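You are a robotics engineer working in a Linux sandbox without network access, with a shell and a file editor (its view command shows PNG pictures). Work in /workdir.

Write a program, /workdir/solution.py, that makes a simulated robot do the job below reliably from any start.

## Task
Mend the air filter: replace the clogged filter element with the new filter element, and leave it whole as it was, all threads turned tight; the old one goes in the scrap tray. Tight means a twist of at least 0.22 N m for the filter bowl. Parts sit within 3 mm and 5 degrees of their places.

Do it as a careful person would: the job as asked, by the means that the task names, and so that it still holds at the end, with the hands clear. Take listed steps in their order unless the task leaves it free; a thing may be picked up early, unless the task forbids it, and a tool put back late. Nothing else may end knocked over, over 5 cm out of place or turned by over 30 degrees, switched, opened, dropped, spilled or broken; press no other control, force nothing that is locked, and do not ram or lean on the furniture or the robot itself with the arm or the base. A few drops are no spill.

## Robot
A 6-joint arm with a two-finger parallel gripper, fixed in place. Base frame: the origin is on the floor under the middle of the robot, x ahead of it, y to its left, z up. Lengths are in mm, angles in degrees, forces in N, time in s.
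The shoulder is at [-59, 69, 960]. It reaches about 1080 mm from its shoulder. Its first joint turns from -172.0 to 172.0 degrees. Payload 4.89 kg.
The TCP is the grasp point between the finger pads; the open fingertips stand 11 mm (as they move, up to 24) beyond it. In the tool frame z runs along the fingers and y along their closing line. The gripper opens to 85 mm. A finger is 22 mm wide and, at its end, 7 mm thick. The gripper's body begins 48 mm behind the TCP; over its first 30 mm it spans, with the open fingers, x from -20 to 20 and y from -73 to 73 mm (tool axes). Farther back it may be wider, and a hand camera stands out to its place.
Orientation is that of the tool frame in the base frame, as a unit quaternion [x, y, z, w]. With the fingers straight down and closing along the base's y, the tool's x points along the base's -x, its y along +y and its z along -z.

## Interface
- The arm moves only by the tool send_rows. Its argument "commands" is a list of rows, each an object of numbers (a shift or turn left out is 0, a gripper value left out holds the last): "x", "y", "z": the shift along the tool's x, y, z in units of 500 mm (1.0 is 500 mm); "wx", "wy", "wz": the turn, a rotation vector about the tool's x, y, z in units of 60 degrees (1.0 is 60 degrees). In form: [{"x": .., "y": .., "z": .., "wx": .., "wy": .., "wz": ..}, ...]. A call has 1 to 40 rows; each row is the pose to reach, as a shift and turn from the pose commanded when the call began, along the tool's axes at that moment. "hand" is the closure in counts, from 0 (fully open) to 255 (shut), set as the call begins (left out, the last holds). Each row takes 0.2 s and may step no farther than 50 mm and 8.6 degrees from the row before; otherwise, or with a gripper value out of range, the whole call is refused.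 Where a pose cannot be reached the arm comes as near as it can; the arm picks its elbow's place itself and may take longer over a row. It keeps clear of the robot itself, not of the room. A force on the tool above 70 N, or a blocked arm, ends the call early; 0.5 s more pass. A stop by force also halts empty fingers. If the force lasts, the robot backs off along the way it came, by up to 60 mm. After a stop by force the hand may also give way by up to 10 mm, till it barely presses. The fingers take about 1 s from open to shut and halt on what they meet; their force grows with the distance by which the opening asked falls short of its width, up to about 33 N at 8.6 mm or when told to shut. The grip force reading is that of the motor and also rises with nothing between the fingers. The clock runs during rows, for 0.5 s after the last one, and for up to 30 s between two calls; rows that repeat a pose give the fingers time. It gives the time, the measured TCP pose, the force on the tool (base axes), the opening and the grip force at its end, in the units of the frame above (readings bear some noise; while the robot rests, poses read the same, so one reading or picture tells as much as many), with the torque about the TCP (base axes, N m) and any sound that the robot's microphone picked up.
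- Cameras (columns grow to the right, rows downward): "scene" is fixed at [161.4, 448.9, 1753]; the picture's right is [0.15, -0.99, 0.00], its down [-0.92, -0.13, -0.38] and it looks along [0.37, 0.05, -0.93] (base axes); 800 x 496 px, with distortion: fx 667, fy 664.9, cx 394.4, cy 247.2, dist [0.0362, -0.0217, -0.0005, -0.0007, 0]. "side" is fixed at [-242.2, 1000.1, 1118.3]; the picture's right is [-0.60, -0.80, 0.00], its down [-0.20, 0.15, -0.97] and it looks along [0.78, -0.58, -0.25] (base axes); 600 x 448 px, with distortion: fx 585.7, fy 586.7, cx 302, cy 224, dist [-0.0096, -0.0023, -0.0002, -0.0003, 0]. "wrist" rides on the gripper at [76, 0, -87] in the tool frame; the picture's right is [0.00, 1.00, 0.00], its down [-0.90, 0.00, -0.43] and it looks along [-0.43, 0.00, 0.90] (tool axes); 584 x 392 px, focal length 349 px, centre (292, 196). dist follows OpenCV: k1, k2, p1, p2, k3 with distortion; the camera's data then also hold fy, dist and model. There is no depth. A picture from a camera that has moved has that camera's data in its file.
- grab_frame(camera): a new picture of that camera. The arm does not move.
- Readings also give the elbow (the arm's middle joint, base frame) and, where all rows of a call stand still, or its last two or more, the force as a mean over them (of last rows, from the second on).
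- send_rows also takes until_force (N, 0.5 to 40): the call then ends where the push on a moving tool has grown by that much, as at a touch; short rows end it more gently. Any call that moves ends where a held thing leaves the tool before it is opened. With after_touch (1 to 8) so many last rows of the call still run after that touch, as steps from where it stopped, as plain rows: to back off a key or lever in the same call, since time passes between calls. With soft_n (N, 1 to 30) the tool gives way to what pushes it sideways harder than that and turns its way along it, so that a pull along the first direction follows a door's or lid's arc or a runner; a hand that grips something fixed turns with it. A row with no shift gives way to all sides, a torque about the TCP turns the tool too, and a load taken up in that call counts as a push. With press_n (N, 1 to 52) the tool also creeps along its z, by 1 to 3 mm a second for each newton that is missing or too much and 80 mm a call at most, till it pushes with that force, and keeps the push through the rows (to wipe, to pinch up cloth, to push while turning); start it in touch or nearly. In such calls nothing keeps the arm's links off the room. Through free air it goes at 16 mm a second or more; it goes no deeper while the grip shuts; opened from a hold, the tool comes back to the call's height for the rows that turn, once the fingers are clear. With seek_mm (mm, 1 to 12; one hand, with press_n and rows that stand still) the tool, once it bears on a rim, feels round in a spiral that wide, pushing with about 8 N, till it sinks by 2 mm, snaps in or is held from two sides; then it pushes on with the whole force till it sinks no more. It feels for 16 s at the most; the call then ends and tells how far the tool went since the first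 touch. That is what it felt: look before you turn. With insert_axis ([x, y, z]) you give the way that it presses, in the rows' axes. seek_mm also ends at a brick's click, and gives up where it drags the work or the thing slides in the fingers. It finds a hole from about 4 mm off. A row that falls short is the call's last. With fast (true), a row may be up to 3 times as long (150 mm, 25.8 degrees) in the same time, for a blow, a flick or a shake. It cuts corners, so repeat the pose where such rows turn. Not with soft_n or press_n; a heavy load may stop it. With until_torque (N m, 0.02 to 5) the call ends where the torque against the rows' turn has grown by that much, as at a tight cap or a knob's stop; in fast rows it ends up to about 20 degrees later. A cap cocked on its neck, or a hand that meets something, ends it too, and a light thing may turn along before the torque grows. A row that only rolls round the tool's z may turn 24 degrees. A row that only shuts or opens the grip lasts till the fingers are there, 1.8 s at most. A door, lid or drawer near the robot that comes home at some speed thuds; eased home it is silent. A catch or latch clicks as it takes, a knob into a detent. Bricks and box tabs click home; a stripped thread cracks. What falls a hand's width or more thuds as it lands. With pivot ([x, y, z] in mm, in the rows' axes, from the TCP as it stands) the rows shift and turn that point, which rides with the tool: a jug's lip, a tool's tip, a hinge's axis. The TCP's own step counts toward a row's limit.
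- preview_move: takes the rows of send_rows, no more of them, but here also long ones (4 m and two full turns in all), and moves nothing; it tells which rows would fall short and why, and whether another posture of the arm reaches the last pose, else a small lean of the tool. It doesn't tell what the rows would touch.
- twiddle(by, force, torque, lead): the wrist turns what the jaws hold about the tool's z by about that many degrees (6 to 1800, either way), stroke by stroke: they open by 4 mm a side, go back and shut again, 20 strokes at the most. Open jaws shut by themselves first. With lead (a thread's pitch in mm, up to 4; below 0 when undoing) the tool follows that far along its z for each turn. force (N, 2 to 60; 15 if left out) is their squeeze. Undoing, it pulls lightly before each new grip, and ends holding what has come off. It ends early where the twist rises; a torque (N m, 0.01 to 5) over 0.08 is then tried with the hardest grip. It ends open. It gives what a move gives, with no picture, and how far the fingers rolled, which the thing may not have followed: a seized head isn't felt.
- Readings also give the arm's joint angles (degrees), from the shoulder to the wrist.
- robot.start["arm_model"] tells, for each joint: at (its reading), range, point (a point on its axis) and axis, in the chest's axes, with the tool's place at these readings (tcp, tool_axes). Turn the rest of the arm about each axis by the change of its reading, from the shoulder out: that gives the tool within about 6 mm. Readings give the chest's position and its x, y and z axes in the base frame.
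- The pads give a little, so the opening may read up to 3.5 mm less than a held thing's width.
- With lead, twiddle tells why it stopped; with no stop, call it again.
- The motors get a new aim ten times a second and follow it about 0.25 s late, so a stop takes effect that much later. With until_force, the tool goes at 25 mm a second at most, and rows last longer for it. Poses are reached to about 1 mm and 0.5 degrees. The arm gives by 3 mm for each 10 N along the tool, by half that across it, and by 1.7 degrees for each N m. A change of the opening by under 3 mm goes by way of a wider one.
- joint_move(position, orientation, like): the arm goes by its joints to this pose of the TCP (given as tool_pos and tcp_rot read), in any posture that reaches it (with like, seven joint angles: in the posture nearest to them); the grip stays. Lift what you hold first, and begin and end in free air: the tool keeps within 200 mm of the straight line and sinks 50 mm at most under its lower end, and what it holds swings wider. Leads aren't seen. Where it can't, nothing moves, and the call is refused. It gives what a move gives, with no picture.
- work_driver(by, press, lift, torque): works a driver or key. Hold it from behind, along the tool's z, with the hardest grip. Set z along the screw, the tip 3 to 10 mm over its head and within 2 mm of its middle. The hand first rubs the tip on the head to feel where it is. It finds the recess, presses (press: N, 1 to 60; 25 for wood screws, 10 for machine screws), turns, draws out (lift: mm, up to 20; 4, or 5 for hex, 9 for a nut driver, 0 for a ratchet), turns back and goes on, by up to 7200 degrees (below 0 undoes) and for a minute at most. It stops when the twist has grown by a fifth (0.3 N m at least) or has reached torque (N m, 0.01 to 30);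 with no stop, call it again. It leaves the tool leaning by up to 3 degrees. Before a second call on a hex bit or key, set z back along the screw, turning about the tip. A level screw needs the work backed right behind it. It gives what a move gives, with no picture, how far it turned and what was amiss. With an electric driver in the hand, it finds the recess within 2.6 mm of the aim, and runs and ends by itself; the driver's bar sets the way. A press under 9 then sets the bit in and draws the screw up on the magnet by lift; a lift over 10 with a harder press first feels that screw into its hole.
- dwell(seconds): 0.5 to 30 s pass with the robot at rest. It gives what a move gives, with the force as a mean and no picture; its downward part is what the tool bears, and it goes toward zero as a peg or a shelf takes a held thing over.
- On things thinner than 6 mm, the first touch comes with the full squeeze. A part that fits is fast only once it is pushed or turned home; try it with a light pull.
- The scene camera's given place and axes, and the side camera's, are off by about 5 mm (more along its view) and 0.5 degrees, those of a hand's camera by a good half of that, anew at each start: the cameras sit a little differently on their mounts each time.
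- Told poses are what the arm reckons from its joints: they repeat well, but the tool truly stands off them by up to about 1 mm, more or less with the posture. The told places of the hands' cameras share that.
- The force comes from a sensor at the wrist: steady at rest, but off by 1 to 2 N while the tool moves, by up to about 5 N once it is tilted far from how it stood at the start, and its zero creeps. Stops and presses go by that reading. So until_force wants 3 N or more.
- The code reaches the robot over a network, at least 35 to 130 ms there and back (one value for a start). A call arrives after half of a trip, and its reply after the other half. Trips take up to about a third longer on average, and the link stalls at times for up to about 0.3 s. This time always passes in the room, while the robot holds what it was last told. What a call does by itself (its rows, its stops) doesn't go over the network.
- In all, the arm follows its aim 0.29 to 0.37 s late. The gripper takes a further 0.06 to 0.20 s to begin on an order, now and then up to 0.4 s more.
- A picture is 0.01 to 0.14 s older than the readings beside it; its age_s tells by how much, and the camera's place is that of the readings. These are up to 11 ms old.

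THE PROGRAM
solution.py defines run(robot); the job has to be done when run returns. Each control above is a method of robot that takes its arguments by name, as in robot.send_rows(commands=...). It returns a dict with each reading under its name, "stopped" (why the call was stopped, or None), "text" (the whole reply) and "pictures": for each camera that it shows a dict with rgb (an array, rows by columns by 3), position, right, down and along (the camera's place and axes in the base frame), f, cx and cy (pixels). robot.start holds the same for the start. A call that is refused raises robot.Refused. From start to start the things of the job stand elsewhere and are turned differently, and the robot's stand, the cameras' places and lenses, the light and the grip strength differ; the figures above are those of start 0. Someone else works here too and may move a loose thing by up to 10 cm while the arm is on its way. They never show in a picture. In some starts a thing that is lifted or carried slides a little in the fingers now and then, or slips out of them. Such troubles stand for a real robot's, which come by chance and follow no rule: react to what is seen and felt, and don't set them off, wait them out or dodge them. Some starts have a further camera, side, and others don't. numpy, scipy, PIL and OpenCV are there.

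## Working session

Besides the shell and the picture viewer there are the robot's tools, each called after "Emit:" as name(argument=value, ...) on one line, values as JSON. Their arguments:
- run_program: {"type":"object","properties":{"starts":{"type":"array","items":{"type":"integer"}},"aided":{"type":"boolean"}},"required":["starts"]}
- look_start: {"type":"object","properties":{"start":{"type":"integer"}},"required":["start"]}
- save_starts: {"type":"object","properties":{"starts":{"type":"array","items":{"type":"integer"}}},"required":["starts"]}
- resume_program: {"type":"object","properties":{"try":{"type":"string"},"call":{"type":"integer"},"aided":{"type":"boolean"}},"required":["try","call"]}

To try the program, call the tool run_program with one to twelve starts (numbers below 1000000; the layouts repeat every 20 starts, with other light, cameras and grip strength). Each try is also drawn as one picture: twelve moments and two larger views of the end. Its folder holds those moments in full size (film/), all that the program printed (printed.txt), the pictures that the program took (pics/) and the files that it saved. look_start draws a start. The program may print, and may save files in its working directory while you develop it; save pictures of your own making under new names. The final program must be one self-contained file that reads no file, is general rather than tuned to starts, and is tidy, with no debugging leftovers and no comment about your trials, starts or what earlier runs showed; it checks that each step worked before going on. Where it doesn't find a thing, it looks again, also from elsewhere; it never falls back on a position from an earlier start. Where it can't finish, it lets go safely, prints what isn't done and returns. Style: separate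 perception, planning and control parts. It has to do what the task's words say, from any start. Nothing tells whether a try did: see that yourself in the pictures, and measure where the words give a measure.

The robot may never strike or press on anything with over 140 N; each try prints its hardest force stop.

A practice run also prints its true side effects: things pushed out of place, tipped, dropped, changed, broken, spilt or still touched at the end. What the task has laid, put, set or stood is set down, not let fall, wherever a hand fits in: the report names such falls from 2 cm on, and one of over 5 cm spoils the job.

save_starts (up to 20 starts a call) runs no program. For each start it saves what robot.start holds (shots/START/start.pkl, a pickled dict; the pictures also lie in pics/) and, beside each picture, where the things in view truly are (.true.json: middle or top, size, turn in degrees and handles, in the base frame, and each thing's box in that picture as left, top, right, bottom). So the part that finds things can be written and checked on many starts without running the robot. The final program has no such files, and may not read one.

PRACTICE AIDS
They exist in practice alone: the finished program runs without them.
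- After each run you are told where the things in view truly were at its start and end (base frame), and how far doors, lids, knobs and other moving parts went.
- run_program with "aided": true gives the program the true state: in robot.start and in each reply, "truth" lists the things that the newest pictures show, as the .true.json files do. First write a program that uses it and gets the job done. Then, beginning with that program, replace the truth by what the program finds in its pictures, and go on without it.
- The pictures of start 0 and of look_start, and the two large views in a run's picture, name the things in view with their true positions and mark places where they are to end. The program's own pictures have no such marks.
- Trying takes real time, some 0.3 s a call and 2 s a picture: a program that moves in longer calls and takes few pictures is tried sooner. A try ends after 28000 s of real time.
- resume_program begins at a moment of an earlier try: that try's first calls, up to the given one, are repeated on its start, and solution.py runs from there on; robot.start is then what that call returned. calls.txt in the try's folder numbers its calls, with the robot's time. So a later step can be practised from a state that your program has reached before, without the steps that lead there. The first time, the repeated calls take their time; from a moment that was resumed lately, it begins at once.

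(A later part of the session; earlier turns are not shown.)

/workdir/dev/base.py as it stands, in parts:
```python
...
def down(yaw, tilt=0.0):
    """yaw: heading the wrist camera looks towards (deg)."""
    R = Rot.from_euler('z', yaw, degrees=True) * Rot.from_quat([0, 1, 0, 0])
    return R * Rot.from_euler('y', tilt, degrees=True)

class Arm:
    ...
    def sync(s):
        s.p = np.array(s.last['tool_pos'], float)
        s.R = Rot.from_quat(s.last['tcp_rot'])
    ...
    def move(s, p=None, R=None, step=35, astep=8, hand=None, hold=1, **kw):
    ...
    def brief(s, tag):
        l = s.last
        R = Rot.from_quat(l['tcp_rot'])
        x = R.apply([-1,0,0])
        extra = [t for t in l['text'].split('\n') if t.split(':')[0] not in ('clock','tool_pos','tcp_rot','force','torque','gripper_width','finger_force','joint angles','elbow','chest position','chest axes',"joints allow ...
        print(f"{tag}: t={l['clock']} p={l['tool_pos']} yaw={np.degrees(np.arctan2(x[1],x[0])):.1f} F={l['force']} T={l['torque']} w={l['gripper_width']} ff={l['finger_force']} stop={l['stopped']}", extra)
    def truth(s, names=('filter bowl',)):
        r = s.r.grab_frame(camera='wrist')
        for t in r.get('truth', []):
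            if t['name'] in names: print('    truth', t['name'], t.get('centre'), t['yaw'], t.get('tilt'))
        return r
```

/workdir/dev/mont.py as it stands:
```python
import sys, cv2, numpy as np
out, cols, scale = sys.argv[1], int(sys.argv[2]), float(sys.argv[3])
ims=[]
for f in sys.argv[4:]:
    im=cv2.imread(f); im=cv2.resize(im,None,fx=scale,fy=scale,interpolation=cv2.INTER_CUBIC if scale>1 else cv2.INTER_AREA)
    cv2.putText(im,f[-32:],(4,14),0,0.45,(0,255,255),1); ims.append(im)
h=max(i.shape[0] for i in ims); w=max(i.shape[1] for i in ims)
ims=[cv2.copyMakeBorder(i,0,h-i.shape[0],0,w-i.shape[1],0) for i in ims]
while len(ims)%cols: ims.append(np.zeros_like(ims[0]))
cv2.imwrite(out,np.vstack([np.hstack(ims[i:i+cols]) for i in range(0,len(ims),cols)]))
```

Emit:
run_program(starts=[1], aided=true)

```text
start 1: the program ran to its end; ended at 187 s after 27 calls; force stops 0; side effects: none; picture: runs/004_start1/film.png
truly, at the start (base frame, mm): new filter element middle [524.0, 676.0, 764.0], turned 151.0 degrees; filter bowl middle [440.0, 505.0, 847.0], turned -90.0 degrees; clogged filter element middle [440.0, 505.0, 830.0], turned -90.0 degrees; scrap tray top [365.0, 670.0, 744.0], turned -90.0 degrees; filter stand middle [440.0, 505.0, 792.0], turned -90.0 degrees; spares tray middle [556.0, 664.0, 750.0], turned -79.0 degrees; scrap tray middle [365.0, 670.0, 750.0], turned -90.0 degrees; leaflet middle [813.0, 486.0, 873.0], turned -74.0 degrees; red filter middle [596.0, 80.0, 753.0], turned -90.0 degrees
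truly, at the end (base frame, mm): new filter element middle [524.0, 676.0, 764.0], turned 151.0 degrees; filter bowl middle [440.0, 505.0, 853.0], turned 30.0 degrees; clogged filter element middle [440.0, 505.0, 830.0], turned -90.0 degrees; scrap tray top [365.0, 670.0, 744.0], turned -90.0 degrees; filter stand middle [440.0, 505.0, 792.0], turned -90.0 degrees; scrap tray middle [365.0, 670.0, 750.0], turned -90.0 degrees; spares tray middle [556.0, 664.0, 750.0], turned -79.0 degrees; leaflet middle [813.0, 486.0, 873.0], turned -74.0 degrees; folded blue t-shirt middle [464.0, 931.0, 769.0], turned -89.0 degrees; folded blue t-shirt middle [481.0, 936.0, 749.0], turned -91.0 degrees
.4, 0.6] T=[-0.06, 0.03, -0.01] w=48.8 ff=32.2 stop=None ['mean force: [0.2, 0.23, 0.47]']
    truth filter bowl [440.0, 505.0, 847.0] -90.0 0
turn: t=8.0 p=[440.5, 505.7, 856.2] yaw=29.9 F=[0.9, 0.2, 0.1] T=[0.01, 0.17, 0.01] w=48.8 ff=32.2 stop=None []
    truth filter bowl [440.0, 505.0, 847.0] -60.0 0
turn: t=9.9 p=[440.2, 505.8, 856.5] yaw=59.9 F=[0.4, 1.0, 0.1] T=[-0.09, 0.12, 0.0] w=48.8 ff=32.4 stop=None []
    truth filter bowl [440.0, 505.0, 847.0] -30.0 0
turn: t=11.6 p=[439.9, 505.9, 856.7] yaw=90.3 F=[-3.1, 2.3, 2.3] T=[-0.12, -0.01, -0.05] w=48.8 ff=32.4 stop=None []
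    truth filter bowl [440.0, 505.0, 848.0] 0.0 0
turn: t=13.3 p=[439.5, 506.0, 856.7] yaw=120.3 F=[-3.9, -1.2, 2.7] T=[0.0, 0.09, -0.03] w=48.8 ff=32.5 stop=None []
    truth filter bowl [440.0, 505.0, 848.0] 30.0 0
open: t=15.9 p=[439.4, 506.0, 856.7] yaw=120.3 F=[0.4, 0.2, 0.0] T=[-0.03, 0.05, 0.02] w=84.8 ff=0.1 stop=None ['mean force: [0.79, 0.1, 0.21]']
back: t=19.7 p=[440.6, 506.1, 855.9] yaw=0.1 F=[0.2, 0.2, 0.0] T=[-0.05, 0.03, 0.03] w=84.8 ff=0.0 stop=None []
tw: t=31.3 p=[439.0, 505.3, 857.3] yaw=180.0 F=[0.7, 0.5, -0.6] T=[-0.09, 0.11, 0.03] w=72.8 ff=0.0 stop=None ['mean force: [0.44, 0.47, -0.73]', 'fingers rolled: -180.0', 'strokes: 2']
    truth filter bowl [440.0, 505.0, 849.0] -150.0 0
tw: t=62.0 p=[440.3, 505.3, 858.7] yaw=-179.8 F=[-0.5, 0.4, 0.0] T=[-0.07, -0.08, 0.02] w=72.8 ff=0.1 stop=None ['mean force: [-0.71, 0.0, 0.05]', 'fingers rolled: -180.0', 'strokes: 3']
    truth filter bowl [440.0, 505.0, 850.0] 31.0 0
tw: t=92.6 p=[439.6, 505.2, 860.6] yaw=-179.8 F=[0.4, 0.3, -0.1] T=[-0.04, 0.06, 0.03] w=72.8 ff=0.1 stop=None ['mean force: [0.21, 0.41, -0.18]', 'fingers rolled: -180.0', 'strokes: 3']
    truth filter bowl [440.0, 505.0, 851.0] -150.0 0
tw: t=123.3 p=[439.8, 505.6, 862.4] yaw=-179.8 F=[-0.3, 0.1, -0.1] T=[-0.02, -0.02, 0.01] w=73.2 ff=0.0 stop=None ['mean force: [-0.13, 0.24, -0.03]', 'fingers rolled: -180.0', 'strokes: 3']
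    truth filter bowl [440.0, 505.0, 852.0] 30.0 0
tw: t=155.0 p=[440.0, 505.2, 864.3] yaw=-179.7 F=[0.8, 0.2, -0.2] T=[-0.04, 0.12, 0.0] w=72.8 ff=0.0 stop=None ['mean force: [0.65, 0.25, -0.24]', 'fingers rolled: -180.0', 'strokes: 3']
    truth filter bowl [440.0, 505.0, 853.0] -150.0 0
tw: t=187.0 p=[439.4, 504.8, 865.8] yaw=-179.8 F=[1.0, -0.4, -0.1] T=[0.04, 0.15, 0.02] w=72.8 ff=0.0 stop=None ['mean force: [0.91, -0.32, 0.03]', 'fingers rolled: -180.0', 'strokes: 3']
    truth filter bowl [440.0, 505.0, 853.0] 30.0 0
```

```bash
cd /workdir; head -8 runs/004_start1/printed.txt; cat > dev/p3.py <<'E'
def run(robot):
    a = Arm(robot)
    b = np.array([440,505,847.])
    print(robot.start['text'])
    a.last = robot.dwell(seconds=0.5); a.sync(); a.brief('now')
    a.move([b[0]+.4, b[1]+.7, 862], down(179)); a.move(R=down(90)); a.move(R=down(0)); a.brief('back')
    a.move(hand=255, hold=6); a.brief('shut')
    a.truth()
    for k in range(4):
        a.move(a.p+[0,0,2], hold=2); a.brief('up')
    a.truth()
    if a.last['force'][2] < -10: return
    a.move(a.p+[0,0,70], step=10, hold=2); a.brief('up')
    a.truth()
    robot.grab_frame(camera='scene'); robot.grab_frame(camera='side')
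    a.move([b[0], b[1]-160, a.p[2]]); a.brief('over')
    a.move([b[0], b[1]-160, 810]); a.brief('low')
    a.move([b[0], b[1]-160, 785], step=2, until_force=4); a.brief('touch')
    a.truth()
    a.move(hand=0, hold=5); a.brief('open')
    a.truth()
    a.move(a.p+[0,0,80]); a.truth()
    a.move([a.p[0],a.p[1],950])
    a.move([b[0], b[1], 950]); a.truth(('clogged filter element',))
    a.move([b[0], b[1], 880]); a.truth(('clogged filter element',))
    a.move([b[0]+.4, b[1]+.7, 840]); a.truth(('clogged filter element',))
    a.move(hand=190, hold=6); a.brief('shut'); a.truth(('clogged filter element',))
    for k in range(5):
        a.move(a.p+[0,0,2], hold=2); a.brief('up')
    a.move(a.p+[0,0,50], step=10, hold=2); a.brief('up');  a.truth(('clogged filter element',))
    a.move([365,670,a.p[2]]); a.move([365,670,785]); a.move([365,670,765],step=2,until_force=4); a.brief('touch')
    a.move(hand=100, hold=5); a.brief('open'); a.truth(('clogged filter element',))
    a.move([365,670,920]); a.move([b[0], b[1], 920], hand=0); a.truth()
    a.move([b[0], b[1], 870]); a.truth()
    a.move([b[0]-70, b[1], 870], down(0,-35));a.move([b[0]-70, b[1], 840], down(0,-35)); a.truth()
    a.move([b[0]-70, b[1], 950], down(0))
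E
cat dev/base.py dev/p3.py > solution.py
```

```text
above: t=1.5 p=[439.4, 505.4, 999.9] yaw=0.0 F=[0.2, 0.3, -0.3] T=[-0.04, 0.03, 0.01] w=85.2 ff=0.1 stop=None []
down: t=3.3 p=[440.6, 505.6, 855.8] yaw=0.0 F=[0.0, 0.6, 0.4] T=[-0.08, 0.0, 0.0] w=85.2 ff=0.0 stop=None []
    truth filter bowl [440.0, 505.0, 847.0] -90.0 0
shut: t=6.2 p=[440.6, 505.3, 856.1] yaw=0.0 F=[0.2, 0.4, 0.6] T=[-0.06, 0.03, -0.01] w=48.8 ff=32.2 stop=None ['mean force: [0.2, 0.23, 0.47]']
    truth filter bowl [440.0, 505.0, 847.0] -90.0 0
turn: t=8.0 p=[440.5, 505.7, 856.2] yaw=29.9 F=[0.9, 0.2, 0.1] T=[0.01, 0.17, 0.01] w=48.8 ff=32.2 stop=None []
    truth filter bowl [440.0, 505.0, 847.0] -60.0 0
turn: t=9.9 p=[440.2, 505.8, 856.5] yaw=59.9 F=[0.4, 1.0, 0.1] T=[-0.09, 0.12, 0.0] w=48.8 ff=32.4 stop=None []
```

Emit:
resume_program(try="004_start1", call=26, aided=true)

```text
start 1: the program ran to its end; ended at 253 s after 53 calls; force stops 0; side effects: none; picture: runs/005_start1/film.png
truly, at the start (base frame, mm): new filter element middle [524.0, 676.0, 764.0], turned 151.0 degrees; filter bowl middle [440.0, 505.0, 847.0], turned -90.0 degrees; clogged filter element middle [440.0, 505.0, 830.0], turned -90.0 degrees; scrap tray top [365.0, 670.0, 744.0], turned -90.0 degrees; filter stand middle [440.0, 505.0, 792.0], turned -90.0 degrees; spares tray middle [556.0, 664.0, 750.0], turned -79.0 degrees; scrap tray middle [365.0, 670.0, 750.0], turned -90.0 degrees; leaflet middle [813.0, 486.0, 873.0], turned -74.0 degrees; red filter middle [596.0, 80.0, 753.0], turned -90.0 degrees
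truly, at the end (base frame, mm): new filter element middle [524.0, 676.0, 764.0], turned 151.0 degrees; filter bowl middle [440.0, 345.0, 787.0], turned 30.0 degrees; clogged filter element middle [364.0, 669.0, 764.0], turned -90.0 degrees; scrap tray top [365.0, 670.0, 744.0], turned -90.0 degrees; filter stand middle [440.0, 505.0, 792.0], turned -90.0 degrees; scrap tray middle [365.0, 670.0, 750.0], turned -90.0 degrees; spares tray middle [556.0, 664.0, 750.0], turned -79.0 degrees
ch as was asked; the commanded pose now lies on the row's line, as far along as the tool got"]
    truth filter bowl [440.0, 345.0, 787.0] 30.0 0
open: t=214.9 p=[440.6, 345.1, 796.9] yaw=-0.1 F=[0.2, 0.6, 0.5] T=[-0.09, 0.04, 0.01] w=84.8 ff=0.1 stop=None ['mean force: [0.28, 0.71, 0.71]']
    truth filter bowl [440.0, 345.0, 787.0] 30.0 0
    truth filter bowl [440.0, 345.0, 787.0] 30.0 0
    truth clogged filter element [440.0, 505.0, 830.0] -90.0 0
    truth clogged filter element [440.0, 505.0, 830.0] -90.0 0
    truth clogged filter element [440.0, 505.0, 830.0] -90.0 0
shut: t=225.5 p=[440.0, 505.5, 839.7] yaw=-0.1 F=[1.1, 0.8, 0.5] T=[-0.11, 0.16, 0.03] w=30.0 ff=31.9 stop=None ['mean force: [0.78, 0.87, 0.36]']
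    truth clogged filter element [440.0, 505.0, 830.0] -90.0 0
up: t=226.8 p=[439.8, 505.8, 841.9] yaw=-0.1 F=[0.6, 0.6, -0.7] T=[-0.08, 0.09, 0.01] w=30.0 ff=31.7 stop=None ['mean force: [0.52, 0.72, -0.57]']
up: t=228.1 p=[439.8, 505.7, 843.6] yaw=-0.1 F=[-0.1, 0.4, 0.4] T=[-0.05, 0.01, 0.0] w=30.0 ff=32.2 stop=None ['mean force: [0.01, 0.59, 0.11]']
up: t=229.3 p=[440.0, 505.5, 845.5] yaw=-0.1 F=[0.6, 0.5, -0.2] T=[-0.07, 0.1, -0.01] w=30.0 ff=31.8 stop=None ['mean force: [0.89, 0.8, -0.3]']
up: t=230.6 p=[440.0, 505.8, 847.7] yaw=-0.1 F=[0.5, 0.7, -0.8] T=[-0.11, 0.08, 0.0] w=30.0 ff=32.4 stop=None ['mean force: [0.75, 0.83, -0.83]']
up: t=231.9 p=[440.0, 505.7, 849.5] yaw=-0.1 F=[0.3, 0.0, -0.9] T=[0.02, 0.05, 0.0] w=30.0 ff=31.9 stop=None ['mean force: [0.56, 0.0, -0.85]']
up: t=233.9 p=[439.9, 505.6, 899.5] yaw=-0.1 F=[0.3, 0.7, -0.6] T=[-0.09, 0.05, 0.01] w=30.0 ff=32.4 stop=None ['mean force: [0.4, 0.54, -0.42]']
    truth clogged filter element [440.0, 505.0, 890.0] -90.0 0
touch: t=240.0 p=[363.6, 669.7, 773.8] yaw=-0.1 F=[0.5, 0.5, 0.8] T=[-0.04, 0.06, 0.02] w=30.0 ff=32.2 stop=stopped in row 9: the force on the tool changed by as much as was asked; the commanded pose now lies on the row's line, as far along as the tool got ["stopped in row 9: the force on the tool changed by as much as was asked; the commanded pose now lies on the row's line, as far along as the tool got"]
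open: t=242.3 p=[363.6, 669.7, 773.8] yaw=-0.1 F=[0.4, 0.8, 0.5] T=[-0.1, 0.07, 0.02] w=51.6 ff=0.0 stop=None ['mean force: [0.28, 0.52, 0.42]']
    truth clogged filter element [364.0, 669.0, 764.0] -90.0 0
    truth filter bowl [440.0, 345.0, 787.0] 30.0 0
    truth filter bowl [440.0, 345.0, 787.0] 30.0 0
    truth filter bowl [440.0, 345.0, 787.0] 30.0 0
```

```bash
cd /workdir; head -c 4500 runs/005_start1/printed.txt | cut -c1-260; ls runs/005_start1/pics
```

```text
clock: 187.0
tool_pos: [439.4, 504.8, 865.4]
tcp_rot: [1.0, 0.002, 0.004, -0.003]
force: [1.0, -0.4, -0.1]
mean force: [0.91, -0.32, 0.03]
torque: [0.04, 0.15, 0.02]
gripper_width: 72.8
finger_force: 0.0
joint angles: [40.8, 27.6, 0.0, 98.3, 126.5, 90.0, -139.3]
elbow: [205.1, 133.9, 1336.9]
chest position: [0.1, -0.2, 959.9]
chest axes: [[1.0, 0.0, 0.0], [0.0, 1.0, 0.0], [0.0, 0.0, 1.0]]
fingers rolled: -180.0
strokes: 3
now: t=188.1 p=[439.4, 504.8, 865.4] yaw=-179.8 F=[1.1, -0.3, -0.4] T=[0.02, 0.16, 0.02] w=72.8 ff=0.0 stop=None ['mean force: [0.96, -0.31, -0.25]']
back: t=195.7 p=[440.6, 506.0, 862.8] yaw=-0.2 F=[0.6, 0.6, -0.1] T=[-0.1, 0.1, 0.0] w=73.2 ff=0.1 stop=None []
shut: t=198.3 p=[440.6, 505.9, 862.9] yaw=-0.1 F=[0.6, 0.4, -0.2] T=[-0.09, 0.1, 0.01] w=48.8 ff=32.1 stop=None ['mean force: [0.33, 0.35, -0.05]']
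    truth filter bowl [440.0, 505.0, 853.0] 30.0 0
up: t=199.7 p=[440.6, 505.8, 864.9] yaw=-0.1 F=[0.5, 0.4, -1.5] T=[-0.07, 0.09, 0.02] w=48.8 ff=32.1 stop=None ['mean force: [0.32, 0.56, -1.13]']
up: t=200.9 p=[440.4, 505.9, 866.8] yaw=-0.1 F=[0.7, 0.0, -1.2] T=[0.0, 0.1, 0.01] w=48.8 ff=31.7 stop=None ['mean force: [0.49, 0.17, -0.98]']
up: t=202.2 p=[440.6, 505.5, 868.6] yaw=-0.1 F=[0.5, 0.6, -0.8] T=[-0.11, 0.09, -0.01] w=48.8 ff=32.0 stop=None ['mean force: [0.4, 0.75, -1.0]']
up: t=203.4 p=[440.7, 505.6, 870.3] yaw=-0.1 F=[0.8, 0.6, -1.3] T=[-0.1, 0.11, 0.0] w=48.8 ff=31.9 stop=None ['mean force: [0.74, 0.49, -1.17]']
    truth filter bowl [440.0, 505.0, 860.0] 30.0 0
up: t=206.1 p=[440.6, 505.5, 940.1] yaw=-0.1 F=[0.6, 0.4, -1.3] T=[-0.07, 0.1, 0.02] w=48.8 ff=32.5 stop=None ['mean force: [0.53, 0.23, -1.16]']
    truth filter bowl [440.0, 505.0, 930.0] 30.0 0
over: t=208.2 p=[440.6, 345.3, 940.8] yaw=-0.1 F=[1.0, 0.7, -1.1] T=[-0.12, 0.15, 0.01] w=48.8 ff=32.4 stop=None []
low: t=209.8 p=[440.3, 345.0, 811.3] yaw=-0.1 F=[0.5, 0.8, -0.5] T=[-0.13, 0.08, 0.0] w=48.8 ff=32.1 stop=None []
touch: t=212.4 p=[440.6, 345.0, 796.9] yaw=-0.1 F=[-0.1, 0.7, 1.2] T=[-0.13, 0.03, 0.01] w=48.8 ff=32.0 stop=stopped in row 10: the force on the tool changed by as much as was asked; the commanded pose now lies on the row's line, as far along as the tool got [
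    truth filter bowl [440.0, 345.0, 787.0] 30.0 0
open: t=214.9 p=[440.6, 345.1, 796.9] yaw=-0.1 F=[0.2, 0.6, 0.5] T=[-0.09, 0.04, 0.01] w=84.8 ff=0.1 stop=None ['mean force: [0.28, 0.71, 0.71]']
    truth filter bowl [440.0, 345.0, 787.0] 30.0 0
    truth filter bowl [440.0, 345.0, 787.0] 30.0 0
    truth clogged filter element [440.0, 505.0, 830.0] -90.0 0
    truth clogged filter element [440.0, 505.0, 830.0] -90.0 0
    truth clogged filter element [440.0, 505.0, 830.0] -90.0 0
shut: t=225.5 p=[440.0, 505.5, 839.7] yaw=-0.1 F=[1.1, 0.8, 0.5] T=[-0.11, 0.16, 0.03] w=30.0 ff=31.9 stop=None ['mean force: [0.78, 0.87, 0.36]']
    truth clogged filter element [440.0, 505.0, 830.0] -90.0 0
up: t=226.8 p=[439.8, 505.8, 841.9] yaw=-0.1 F=[0.6, 0.6, -0.7] T=[-0.08, 0.09, 0.01] w=30.0 ff=31.7 stop=None ['mean force: [0.52, 0.72, -0.57]']
up: t=228.1 p=[439.8, 505.7, 843.6] yaw=-0.1 F=[-0.1, 0.4, 0.4] T=[-0.05, 0.01, 0.0] w=30.0 ff=32.2 stop=None ['mean force: [0.01, 0.59, 0.11]']
up: t=229.3 p=[440.0, 505.5, 845.5] yaw=-0.1 F=[0.6, 0.5, -0.2] T=[-0.07, 0.1, -0.01] w=30.0 ff=31.8 stop=None ['mean force: [0.89, 0.8, -0.3]']
up: t=230.6 p=[440.0, 505.8, 847.7] yaw=-0.1 F=[0.5, 0.7, -0.8] T=[-0.11, 0.08, 0.0] w=30.0 ff=32.4 stop=None ['mean force: [0.75, 0.83, -0.83]']
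up: t=231.9 p=[440.0, 505.7, 849.5] yaw=-0.1 F=[0.3, 0.0, -0.9] T=[0.02, 0.05, 0.0] w=30.0 ff=31.9 stop=None ['mean force: [0.56, 0.0, -0.85]']
up: t=233.9 p=[439.9, 505.6, 899.5] yaw=-0.1 F=[0.3, 0.7, -0.6] T=[-0.09, 0.05, 0.01] w=30.0 ff=32.4 stop=None ['mean force: [0.4, 0.54, -0.42]']
    truth clogged filter element [440.0, 505.0, 890.0] -90.0 0
touch: t=240.0 p=[363.6, 669.7, 773.8] yaw=-0.1 F=[0.5, 0.5, 0.8] T=[-0.04, 0.06, 0.02] w=30.0 ff=32.2 stop=stopped in row 9: the force on the tool changed by as much as was asked; the commanded pose now lies on the row's line, as far along as the tool got ["s
open: t=242.3 p=[363.6, 669.7, 773.8] yaw=-0.1 F=[0.4, 0.8, 0.5] T=[-0.1, 0.07, 0.02] w=51.6 ff=
043_wrist.json
043_wrist.png
048_wrist.json
048_wrist.png
050_wrist.json
050_wrist.png
051_scene.json
051_scene.png
052_side.json
052_side.png
056_wrist.json
056_wrist.png
058_wrist.json
058_wrist.png
060_wrist.json
060_wrist.png
064_wrist.json
064_wrist.png
066_wrist.json
066_wrist.png
068_wrist.json
068_wrist.png
070_wrist.json
070_wrist.png
078_wrist.json
078_wrist.png
083_wrist.json
083_wrist.png
087_wrist.json
087_wrist.png
089_wrist.json
089_wrist.png
092_wrist.json
092_wrist.png
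```

```bash
cd /workdir; P=runs/005_start1/pics; python dev/mont.py pics/m.png 3 1.0 $P/043_wrist.png $P/050_wrist.png $P/058_wrist.png $P/060_wrist.png $P/064_wrist.png $P/066_wrist.png $P/068_wrist.png $P/070_wrist.png $P/078_wrist.png $P/087_wrist.png $P/089_wrist.png $P/092_wrist.png
```

```text
(no output)
```

View /workdir/pics/m.png

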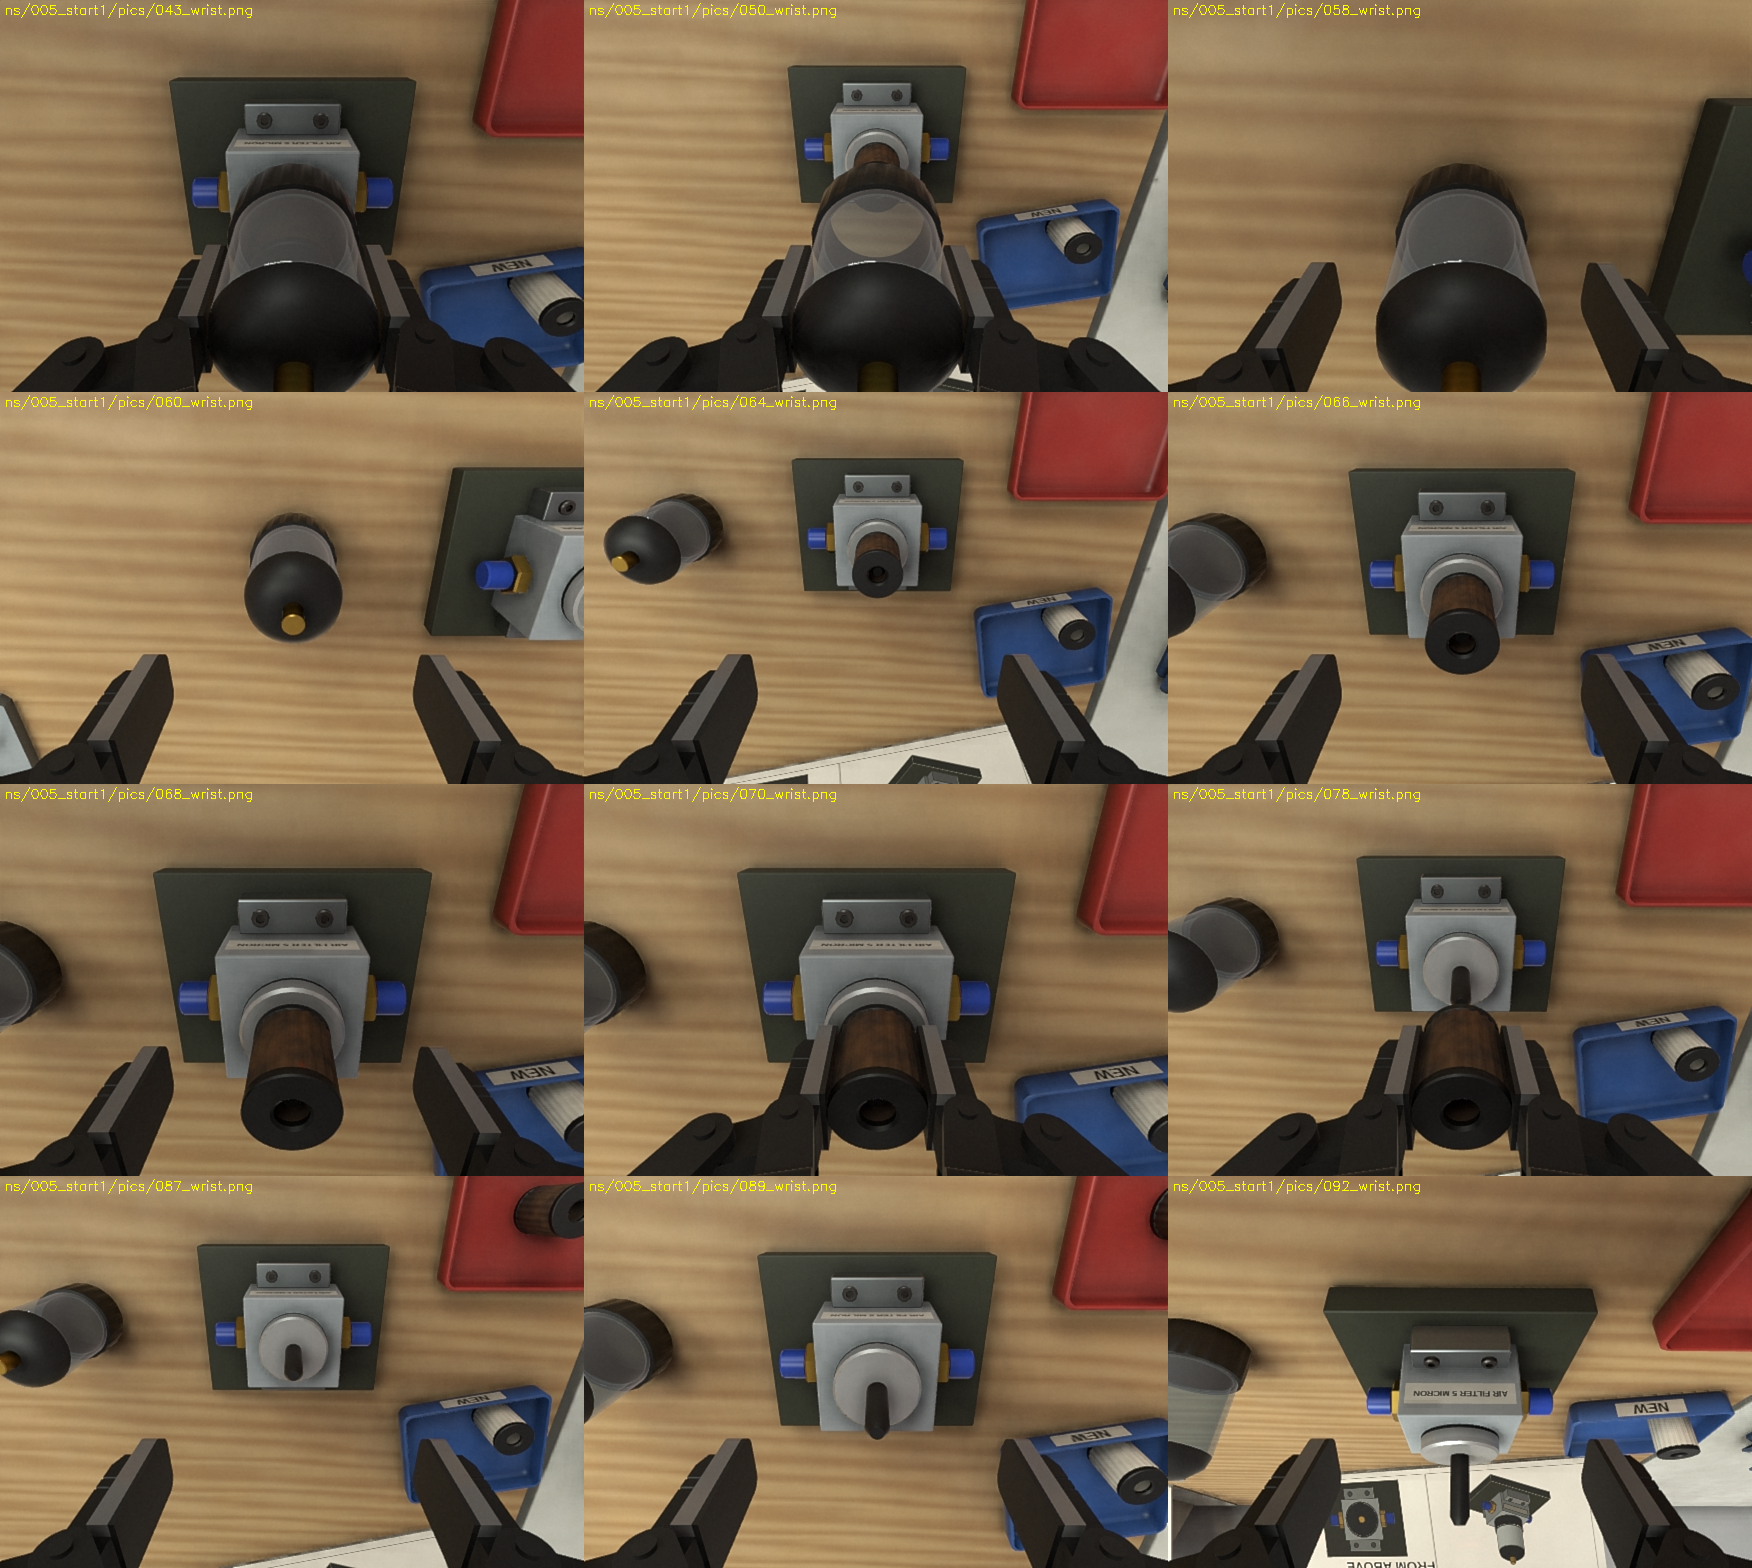

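```bash
cd /workdir; tail -3 runs/005_start1/calls.txt; cat > dev/p4.py <<'E'
import time
def run(robot):
    a = Arm(robot)
    N=('new filter element',)
    b = np.array([440.3,505.6,847.]); n=np.array([524,676.])
    a.move([n[0],n[1],900], down(50), hand=0); a.truth(N)
    a.move([n[0],n[1],820], hand=80); a.truth(N)
    a.move([n[0]+.3,n[1]+.6,776], step=15); a.truth(N)
    a.move(hand=255, hold=5); a.brief('shut'); a.truth(N)
    a.move(a.p+[0,0,120]); a.truth(N)
    a.move([b[0],b[1],896], down(0)); a.truth(N)
    a.move([b[0],b[1],882]); a.brief('over'); a.truth(N)
    a.move([b[0],b[1],835], step=2, until_force=5); a.brief('insert'); a.truth(N)
    a.move(hand=80, hold=5); a.brief('open'); a.truth(N)
    a.move(a.p+[0,0,110], hand=0); a.truth(N)
    a.move([440.3,345.5,950]); a.move([440.3,345.5,796]); a.move(hand=255, hold=6); a.brief('shut'); a.truth()
    a.move([440.3,345.5,925]); a.move([b[0],b[1],925], down(150)); a.truth()
    a.move([b[0],b[1],875], step=4, until_force=5); a.brief('ins'); a.truth()
    a.move([b[0],b[1],850], step=1, until_force=5); a.brief('ins'); a.truth()
    yaw=150
    for s in range(3):
        for k in range(2):
            yaw-=150
            a.move(a.p+[0,0,-150/180], down(yaw), until_torque=0.15); a.brief('turn'); a.truth()
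            if a.last['stopped']: return
        a.move(hand=60, hold=3); a.move(R=down(0), astep=23); a.move(R=down(150), astep=23); yaw=150
        a.move(hand=255, hold=5); a.brief('shut')
E
cat dev/base.py dev/p4.py > solution.py
```

```text
77 250.6 s send_rows
78 250.7 s grab_frame
79 252.5 s send_rows
```

Emit:
resume_program(try="005_start1", call=79, aided=true)

```text
start 1: the program ran to its end; ended at 348 s after 55 calls; force stops 0; side effects: filter bowl is still touched; picture: runs/006_start1/film.png
truly, at the start (base frame, mm): new filter element middle [524.0, 676.0, 764.0], turned 151.0 degrees; filter bowl middle [440.0, 505.0, 847.0], turned -90.0 degrees; clogged filter element middle [440.0, 505.0, 830.0], turned -90.0 degrees; scrap tray top [365.0, 670.0, 744.0], turned -90.0 degrees; filter stand middle [440.0, 505.0, 792.0], turned -90.0 degrees; spares tray middle [556.0, 664.0, 750.0], turned -79.0 degrees; scrap tray middle [365.0, 670.0, 750.0], turned -90.0 degrees; leaflet middle [813.0, 486.0, 873.0], turned -74.0 degrees; red filter middle [596.0, 80.0, 753.0], turned -90.0 degrees
truly, at the end (base frame, mm): new filter element middle [626.0, 492.0, 760.0], turned 105.0 degrees; filter bowl middle [440.0, 505.0, 848.0], turned 15.0 degrees; clogged filter element middle [364.0, 669.0, 764.0], turned -90.0 degrees; scrap tray top [365.0, 670.0, 744.0], turned -90.0 degrees; filter stand middle [440.0, 505.0, 792.0], turned -90.0 degrees; scrap tray middle [365.0, 670.0, 750.0], turned -90.0 degrees; spares tray middle [567.0, 656.0, 750.0], turned -79.0 degrees; leaflet middle [813.0, 486.0, 873.0], turned -74.0 degrees; folded blue t-shirt middle [464.0, 931.0, 769.0], turned -89.0 degrees; folded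 blue t-shirt middle [481.0, 936.0, 749.0], turned -91.0 degrees
.0, 760.0] 105.0 0
shut: t=278.2 p=[439.9, 345.4, 796.4] yaw=-0.2 F=[1.0, 0.8, -0.4] T=[-0.13, 0.15, 0.03] w=48.8 ff=32.3 stop=None ['mean force: [0.76, 0.67, -0.36]']
    truth filter bowl [440.0, 345.0, 787.0] 30.0 0
    truth filter bowl [440.0, 505.0, 916.0] -180.0 0
ins: t=288.1 p=[439.9, 505.6, 875.2] yaw=149.9 F=[1.6, 1.5, -0.6] T=[-0.22, 0.25, 0.02] w=48.8 ff=32.4 stop=None []
    truth filter bowl [440.0, 505.0, 866.0] -180.0 0
ins: t=291.6 p=[439.6, 505.2, 862.5] yaw=149.9 F=[-0.1, 0.1, 0.3] T=[0.01, 0.15, 0.03] w=48.8 ff=32.8 stop=stopped in row 14: the force on the tool changed by as much as was asked; the commanded pose now lies on the row's line, as far along as the tool got ["stopped in row 14: the force on the tool changed by as much as was asked; the commanded pose now lies on the row's line, as far along as the tool got"]
    truth filter bowl [440.0, 505.0, 853.0] -180.0 0
turn: t=296.7 p=[439.9, 505.1, 861.5] yaw=0.1 F=[0.6, 0.6, 0.1] T=[0.03, 0.25, 0.05] w=48.8 ff=32.5 stop=None []
    truth filter bowl [440.0, 505.0, 852.0] 31.0 0
turn: t=301.0 p=[439.4, 505.0, 860.7] yaw=-134.8 F=[-2.0, 3.7, 0.4] T=[-0.56, -0.15, 0.06] w=48.8 ff=32.3 stop=None ['out of reach, approached as far as the arm can: row 18 (row 18: joint 6 at its end (1 is at the shoulder); short by 1.0 mm and 7.0 degrees)']
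    truth filter bowl [440.0, 505.0, 852.0] -104.0 0
shut: t=310.3 p=[440.3, 505.0, 861.3] yaw=165.4 F=[1.2, 1.0, -0.2] T=[-0.13, 0.17, 0.04] w=48.8 ff=32.2 stop=None ['mean force: [1.25, 1.28, 0.07]']
turn: t=315.0 p=[439.1, 505.1, 860.5] yaw=15.4 F=[-3.9, 1.0, 0.7] T=[-0.35, -0.05, 0.07] w=48.8 ff=32.5 stop=None []
    truth filter bowl [440.0, 505.0, 851.0] 106.0 0
turn: t=319.7 p=[440.1, 505.5, 859.7] yaw=-134.8 F=[0.3, 4.9, 0.0] T=[-0.14, 0.11, 0.07] w=48.8 ff=32.1 stop=None []
    truth filter bowl [440.0, 505.0, 850.0] -45.0 0
shut: t=328.9 p=[440.5, 505.0, 859.8] yaw=165.5 F=[0.4, 1.3, -0.3] T=[-0.19, 0.03, 0.02] w=48.8 ff=31.8 stop=None ['mean force: [0.74, 1.45, 0.27]']
turn: t=334.3 p=[439.2, 504.9, 859.1] yaw=15.4 F=[-3.6, 0.8, 0.3] T=[-0.3, 0.0, 0.06] w=48.8 ff=32.1 stop=None []
    truth filter bowl [440.0, 505.0, 849.0] 165.0 0
turn: t=339.0 p=[440.1, 505.5, 858.0] yaw=-134.7 F=[-0.2, 5.2, 0.2] T=[-0.21, 0.04, 0.08] w=48.8 ff=32.6 stop=None []
    truth filter bowl [440.0, 505.0, 848.0] 15.0 0
shut: t=348.3 p=[440.6, 504.9, 858.2] yaw=165.3 F=[0.3, 0.8, 0.3] T=[-0.1, 0.08, 0.02] w=48.8 ff=32.6 stop=None ['mean force: [0.39, 1.01, 0.26]']
```

```bash
cd /workdir; cat runs/006*/printed.txt | cut -c1-200
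```

```text
    truth new filter element [524.0, 676.0, 764.0] 151.0 0
    truth new filter element [524.0, 676.0, 764.0] 151.0 0
    truth new filter element [524.0, 676.0, 764.0] 151.0 0
shut: t=260.6 p=[525.7, 677.4, 783.5] yaw=49.8 F=[-1.3, 2.5, 14.5] T=[0.0, 0.33, 0.0] w=30.0 ff=32.9 stop=None ['mean force: [-1.66, 1.8, 12.79]']
    truth new filter element [530.0, 682.0, 764.0] 141.0 0
    truth new filter element [530.0, 680.0, 876.0] 141.0 1
    truth new filter element [448.0, 504.0, 876.0] 91.0 1
over: t=265.8 p=[441.6, 505.0, 883.2] yaw=-0.2 F=[-0.1, 0.4, 3.7] T=[-0.2, 0.07, 0.02] w=30.0 ff=32.8 stop=None []
    truth new filter element [448.0, 504.0, 864.0] 91.0 2
insert: t=267.1 p=[441.6, 505.0, 883.2] yaw=-0.2 F=[0.9, 1.4, 0.9] T=[-0.18, 0.07, 0.01] w=30.0 ff=32.6 stop=stopped in row 3: the force on the tool changed by as much as was asked; the commanded pose
    truth new filter element [448.0, 504.0, 864.0] 91.0 2
open: t=269.6 p=[441.5, 505.0, 883.2] yaw=-0.2 F=[0.7, 0.9, -0.1] T=[-0.15, 0.11, 0.01] w=58.8 ff=0.1 stop=None ['mean force: [0.84, 1.1, -0.03]', 'heard: thud']
    truth new filter element [626.0, 492.0, 760.0] 105.0 0
    truth new filter element [626.0, 492.0, 760.0] 105.0 0
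shut: t=278.2 p=[439.9, 345.4, 796.4] yaw=-0.2 F=[1.0, 0.8, -0.4] T=[-0.13, 0.15, 0.03] w=48.8 ff=32.3 stop=None ['mean force: [0.76, 0.67, -0.36]']
    truth filter bowl [440.0, 345.0, 787.0] 30.0 0
    truth filter bowl [440.0, 505.0, 916.0] -180.0 0
ins: t=288.1 p=[439.9, 505.6, 875.2] yaw=149.9 F=[1.6, 1.5, -0.6] T=[-0.22, 0.25, 0.02] w=48.8 ff=32.4 stop=None []
    truth filter bowl [440.0, 505.0, 866.0] -180.0 0
ins: t=291.6 p=[439.6, 505.2, 862.5] yaw=149.9 F=[-0.1, 0.1, 0.3] T=[0.01, 0.15, 0.03] w=48.8 ff=32.8 stop=stopped in row 14: the force on the tool changed by as much as was asked; the commanded pose 
    truth filter bowl [440.0, 505.0, 853.0] -180.0 0
turn: t=296.7 p=[439.9, 505.1, 861.5] yaw=0.1 F=[0.6, 0.6, 0.1] T=[0.03, 0.25, 0.05] w=48.8 ff=32.5 stop=None []
    truth filter bowl [440.0, 505.0, 852.0] 31.0 0
turn: t=301.0 p=[439.4, 505.0, 860.7] yaw=-134.8 F=[-2.0, 3.7, 0.4] T=[-0.56, -0.15, 0.06] w=48.8 ff=32.3 stop=None ['out of reach, approached as far as the arm can: row 18 (row 18: joint 6 at its end
    truth filter bowl [440.0, 505.0, 852.0] -104.0 0
shut: t=310.3 p=[440.3, 505.0, 861.3] yaw=165.4 F=[1.2, 1.0, -0.2] T=[-0.13, 0.17, 0.04] w=48.8 ff=32.2 stop=None ['mean force: [1.25, 1.28, 0.07]']
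turn: t=315.0 p=[439.1, 505.1, 860.5] yaw=15.4 F=[-3.9, 1.0, 0.7] T=[-0.35, -0.05, 0.07] w=48.8 ff=32.5 stop=None []
    truth filter bowl [440.0, 505.0, 851.0] 106.0 0
turn: t=319.7 p=[440.1, 505.5, 859.7] yaw=-134.8 F=[0.3, 4.9, 0.0] T=[-0.14, 0.11, 0.07] w=48.8 ff=32.1 stop=None []
    truth filter bowl [440.0, 505.0, 850.0] -45.0 0
shut: t=328.9 p=[440.5, 505.0, 859.8] yaw=165.5 F=[0.4, 1.3, -0.3] T=[-0.19, 0.03, 0.02] w=48.8 ff=31.8 stop=None ['mean force: [0.74, 1.45, 0.27]']
turn: t=334.3 p=[439.2, 504.9, 859.1] yaw=15.4 F=[-3.6, 0.8, 0.3] T=[-0.3, 0.0, 0.06] w=48.8 ff=32.1 stop=None []
    truth filter bowl [440.0, 505.0, 849.0] 165.0 0
turn: t=339.0 p=[440.1, 505.5, 858.0] yaw=-134.7 F=[-0.2, 5.2, 0.2] T=[-0.21, 0.04, 0.08] w=48.8 ff=32.6 stop=None []
    truth filter bowl [440.0, 505.0, 848.0] 15.0 0
shut: t=348.3 p=[440.6, 504.9, 858.2] yaw=165.3 F=[0.3, 0.8, 0.3] T=[-0.1, 0.08, 0.02] w=48.8 ff=32.6 stop=None ['mean force: [0.39, 1.01, 0.26]']
```

```bash
cd /workdir; P=runs/006_start1/pics; python dev/mont.py pics/m.png 3 1.0 $(ls $P/*wrist.png | head -6); tail -2 runs/006_start1/calls.txt
cat > dev/p5.py <<'E'
def run(robot):
    a = Arm(robot)
    a.last = robot.dwell(seconds=1); a.sync(); a.brief('now')
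    yaw=165
    a.move(R=down(yaw))
    a.move(a.p+[0,0,-.5], down(yaw-80)); yaw-=80; a.brief('turn')
    for k in range(36):
        yaw-=5
        a.move(a.p+[0,0,-5/180], down(yaw), hold=2); a.brief('turn %d'%yaw)
        if k%6==5: a.truth()
        if 'heard' in a.last['text']: a.truth()
E
cat dev/base.py dev/p5.py > solution.py
```

```text
133 345.9 s send_rows
134 348.3 s send_rows
```

View /workdir/pics/m.png

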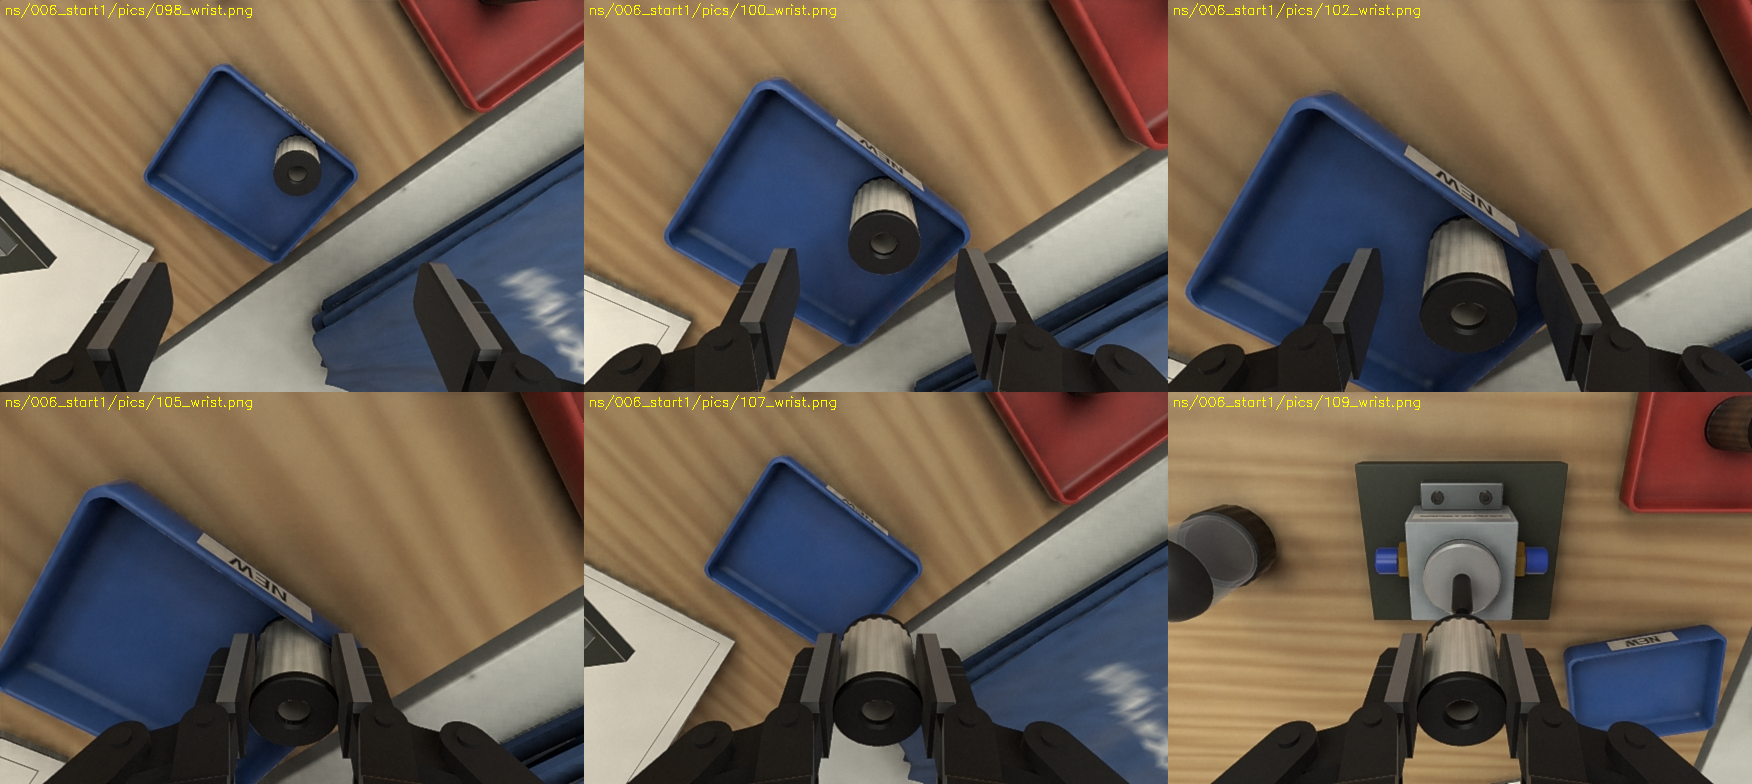

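Emit:
resume_program(try="006_start1", call=134, aided=true)

```text
start 1: the program ran to its end; ended at 401 s after 45 calls; force stops 0; side effects: filter bowl is still touched; picture: runs/007_start1/film.png
truly, at the start (base frame, mm): new filter element middle [524.0, 676.0, 764.0], turned 151.0 degrees; filter bowl middle [440.0, 505.0, 847.0], turned -90.0 degrees; clogged filter element middle [440.0, 505.0, 830.0], turned -90.0 degrees; scrap tray top [365.0, 670.0, 744.0], turned -90.0 degrees; filter stand middle [440.0, 505.0, 792.0], turned -90.0 degrees; spares tray middle [556.0, 664.0, 750.0], turned -79.0 degrees; scrap tray middle [365.0, 670.0, 750.0], turned -90.0 degrees; leaflet middle [813.0, 486.0, 873.0], turned -74.0 degrees; red filter middle [596.0, 80.0, 753.0], turned -90.0 degrees
truly, at the end (base frame, mm): new filter element middle [663.0, 344.0, 755.0], turned -103.0 degrees; filter bowl middle [440.0, 512.0, 847.0], turned 163.0 degrees; clogged filter element middle [364.0, 669.0, 764.0], turned -90.0 degrees; scrap tray top [365.0, 670.0, 744.0], turned -90.0 degrees; filter stand middle [440.0, 512.0, 792.0], turned -115.0 degrees; scrap tray middle [365.0, 670.0, 750.0], turned -90.0 degrees; spares tray middle [567.0, 656.0, 750.0], turned -79.0 degrees; leaflet middle [813.0, 486.0, 873.0], turned -74.0 degrees; folded blue t-shirt middle [464.0, 931.0, 769.0], turned -89.0 degrees; folded blue t-shirt middle [481.0, 936.0, 749.0], turned -91.0 degrees
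n force: [-3.38, 4.41, 1.0]']
turn -25: t=383.2 p=[439.0, 505.4, 857.7] yaw=-24.5 F=[-3.6, 4.4, 1.0] T=[-0.06, 0.04, 0.4] w=48.4 ff=32.3 stop=None ['mean force: [-3.62, 4.51, 0.87]']
turn -30: t=384.4 p=[439.0, 505.6, 857.6] yaw=-29.2 F=[-3.2, 4.1, 1.0] T=[0.11, 0.23, 0.41] w=48.4 ff=32.2 stop=None ['mean force: [-3.01, 3.85, 1.03]']
turn -35: t=385.7 p=[440.1, 505.1, 857.8] yaw=-33.7 F=[-0.9, 0.5, 0.7] T=[0.19, 0.24, 0.71] w=48.0 ff=31.6 stop=None ['mean force: [-0.86, 1.03, 0.98]']
    truth filter bowl [440.0, 505.0, 847.0] -172.0 0
turn -40: t=387.1 p=[440.7, 504.5, 857.5] yaw=-38.3 F=[0.6, 0.6, 0.4] T=[-0.02, 0.29, 0.99] w=48.0 ff=30.0 stop=None ['mean force: [0.48, 0.14, 0.77]']
turn -45: t=388.3 p=[440.5, 504.3, 857.5] yaw=-43.1 F=[0.2, -0.3, 0.3] T=[0.04, 0.19, 1.02] w=48.0 ff=30.5 stop=None ['mean force: [0.44, -0.51, 0.43]']
turn -50: t=389.6 p=[440.3, 504.3, 857.4] yaw=-48.5 F=[-0.5, -0.4, -0.4] T=[0.01, 0.06, 0.93] w=48.0 ff=31.6 stop=None ['mean force: [-0.09, -0.19, 0.25]']
turn -55: t=390.8 p=[440.2, 504.2, 857.3] yaw=-53.5 F=[0.1, -0.6, -0.5] T=[-0.12, 0.02, 0.97] w=48.4 ff=31.9 stop=None ['mean force: [0.09, 0.12, 0.25]']
turn -60: t=392.1 p=[440.1, 504.1, 857.3] yaw=-58.5 F=[-1.7, -3.1, 0.8] T=[-0.04, 0.05, 0.89] w=48.8 ff=32.7 stop=None ['mean force: [-1.78, -2.61, 0.64]']
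turn -65: t=393.4 p=[440.0, 504.0, 857.2] yaw=-63.8 F=[-2.0, -2.0, 1.0] T=[-0.14, 0.12, 0.78] w=48.8 ff=33.0 stop=None ['mean force: [-1.99, -2.34, 0.78]']
    truth filter bowl [439.0, 506.0, 847.0] 175.0 0
turn -70: t=394.7 p=[439.9, 503.6, 857.2] yaw=-69.0 F=[-2.8, -3.0, 1.1] T=[-0.1, 0.06, 0.67] w=48.8 ff=32.8 stop=None ['mean force: [-2.62, -3.13, 1.14]']
turn -75: t=395.9 p=[439.3, 503.0, 857.3] yaw=-74.2 F=[-4.1, -5.3, 0.9] T=[-0.03, 0.0, 0.5] w=48.4 ff=32.9 stop=None ['mean force: [-3.55, -6.23, 1.35]']
turn -80: t=397.2 p=[438.5, 503.4, 857.2] yaw=-79.2 F=[-5.9, -4.9, 1.5] T=[-0.13, 0.01, 0.49] w=48.0 ff=31.7 stop=None ['mean force: [-5.9, -5.0, 1.65]']
turn -85: t=398.4 p=[438.0, 503.5, 857.2] yaw=-83.7 F=[-5.7, -3.2, 1.8] T=[-0.18, 0.3, 0.74] w=48.0 ff=30.1 stop=None ['mean force: [-5.82, -3.41, 1.77]']
turn -90: t=399.7 p=[438.4, 504.8, 857.4] yaw=-88.8 F=[-6.0, -0.4, 0.8] T=[0.1, 0.07, 0.74] w=47.6 ff=30.2 stop=None ['mean force: [-5.95, -0.41, 1.21]']
turn -95: t=400.9 p=[439.5, 505.2, 857.3] yaw=-93.7 F=[-4.1, 0.6, -0.5] T=[0.05, -0.11, 0.76] w=47.6 ff=29.9 stop=None ['mean force: [-3.97, 0.91, 0.62]']
    truth filter bowl [440.0, 512.0, 847.0] 163.0 0
```

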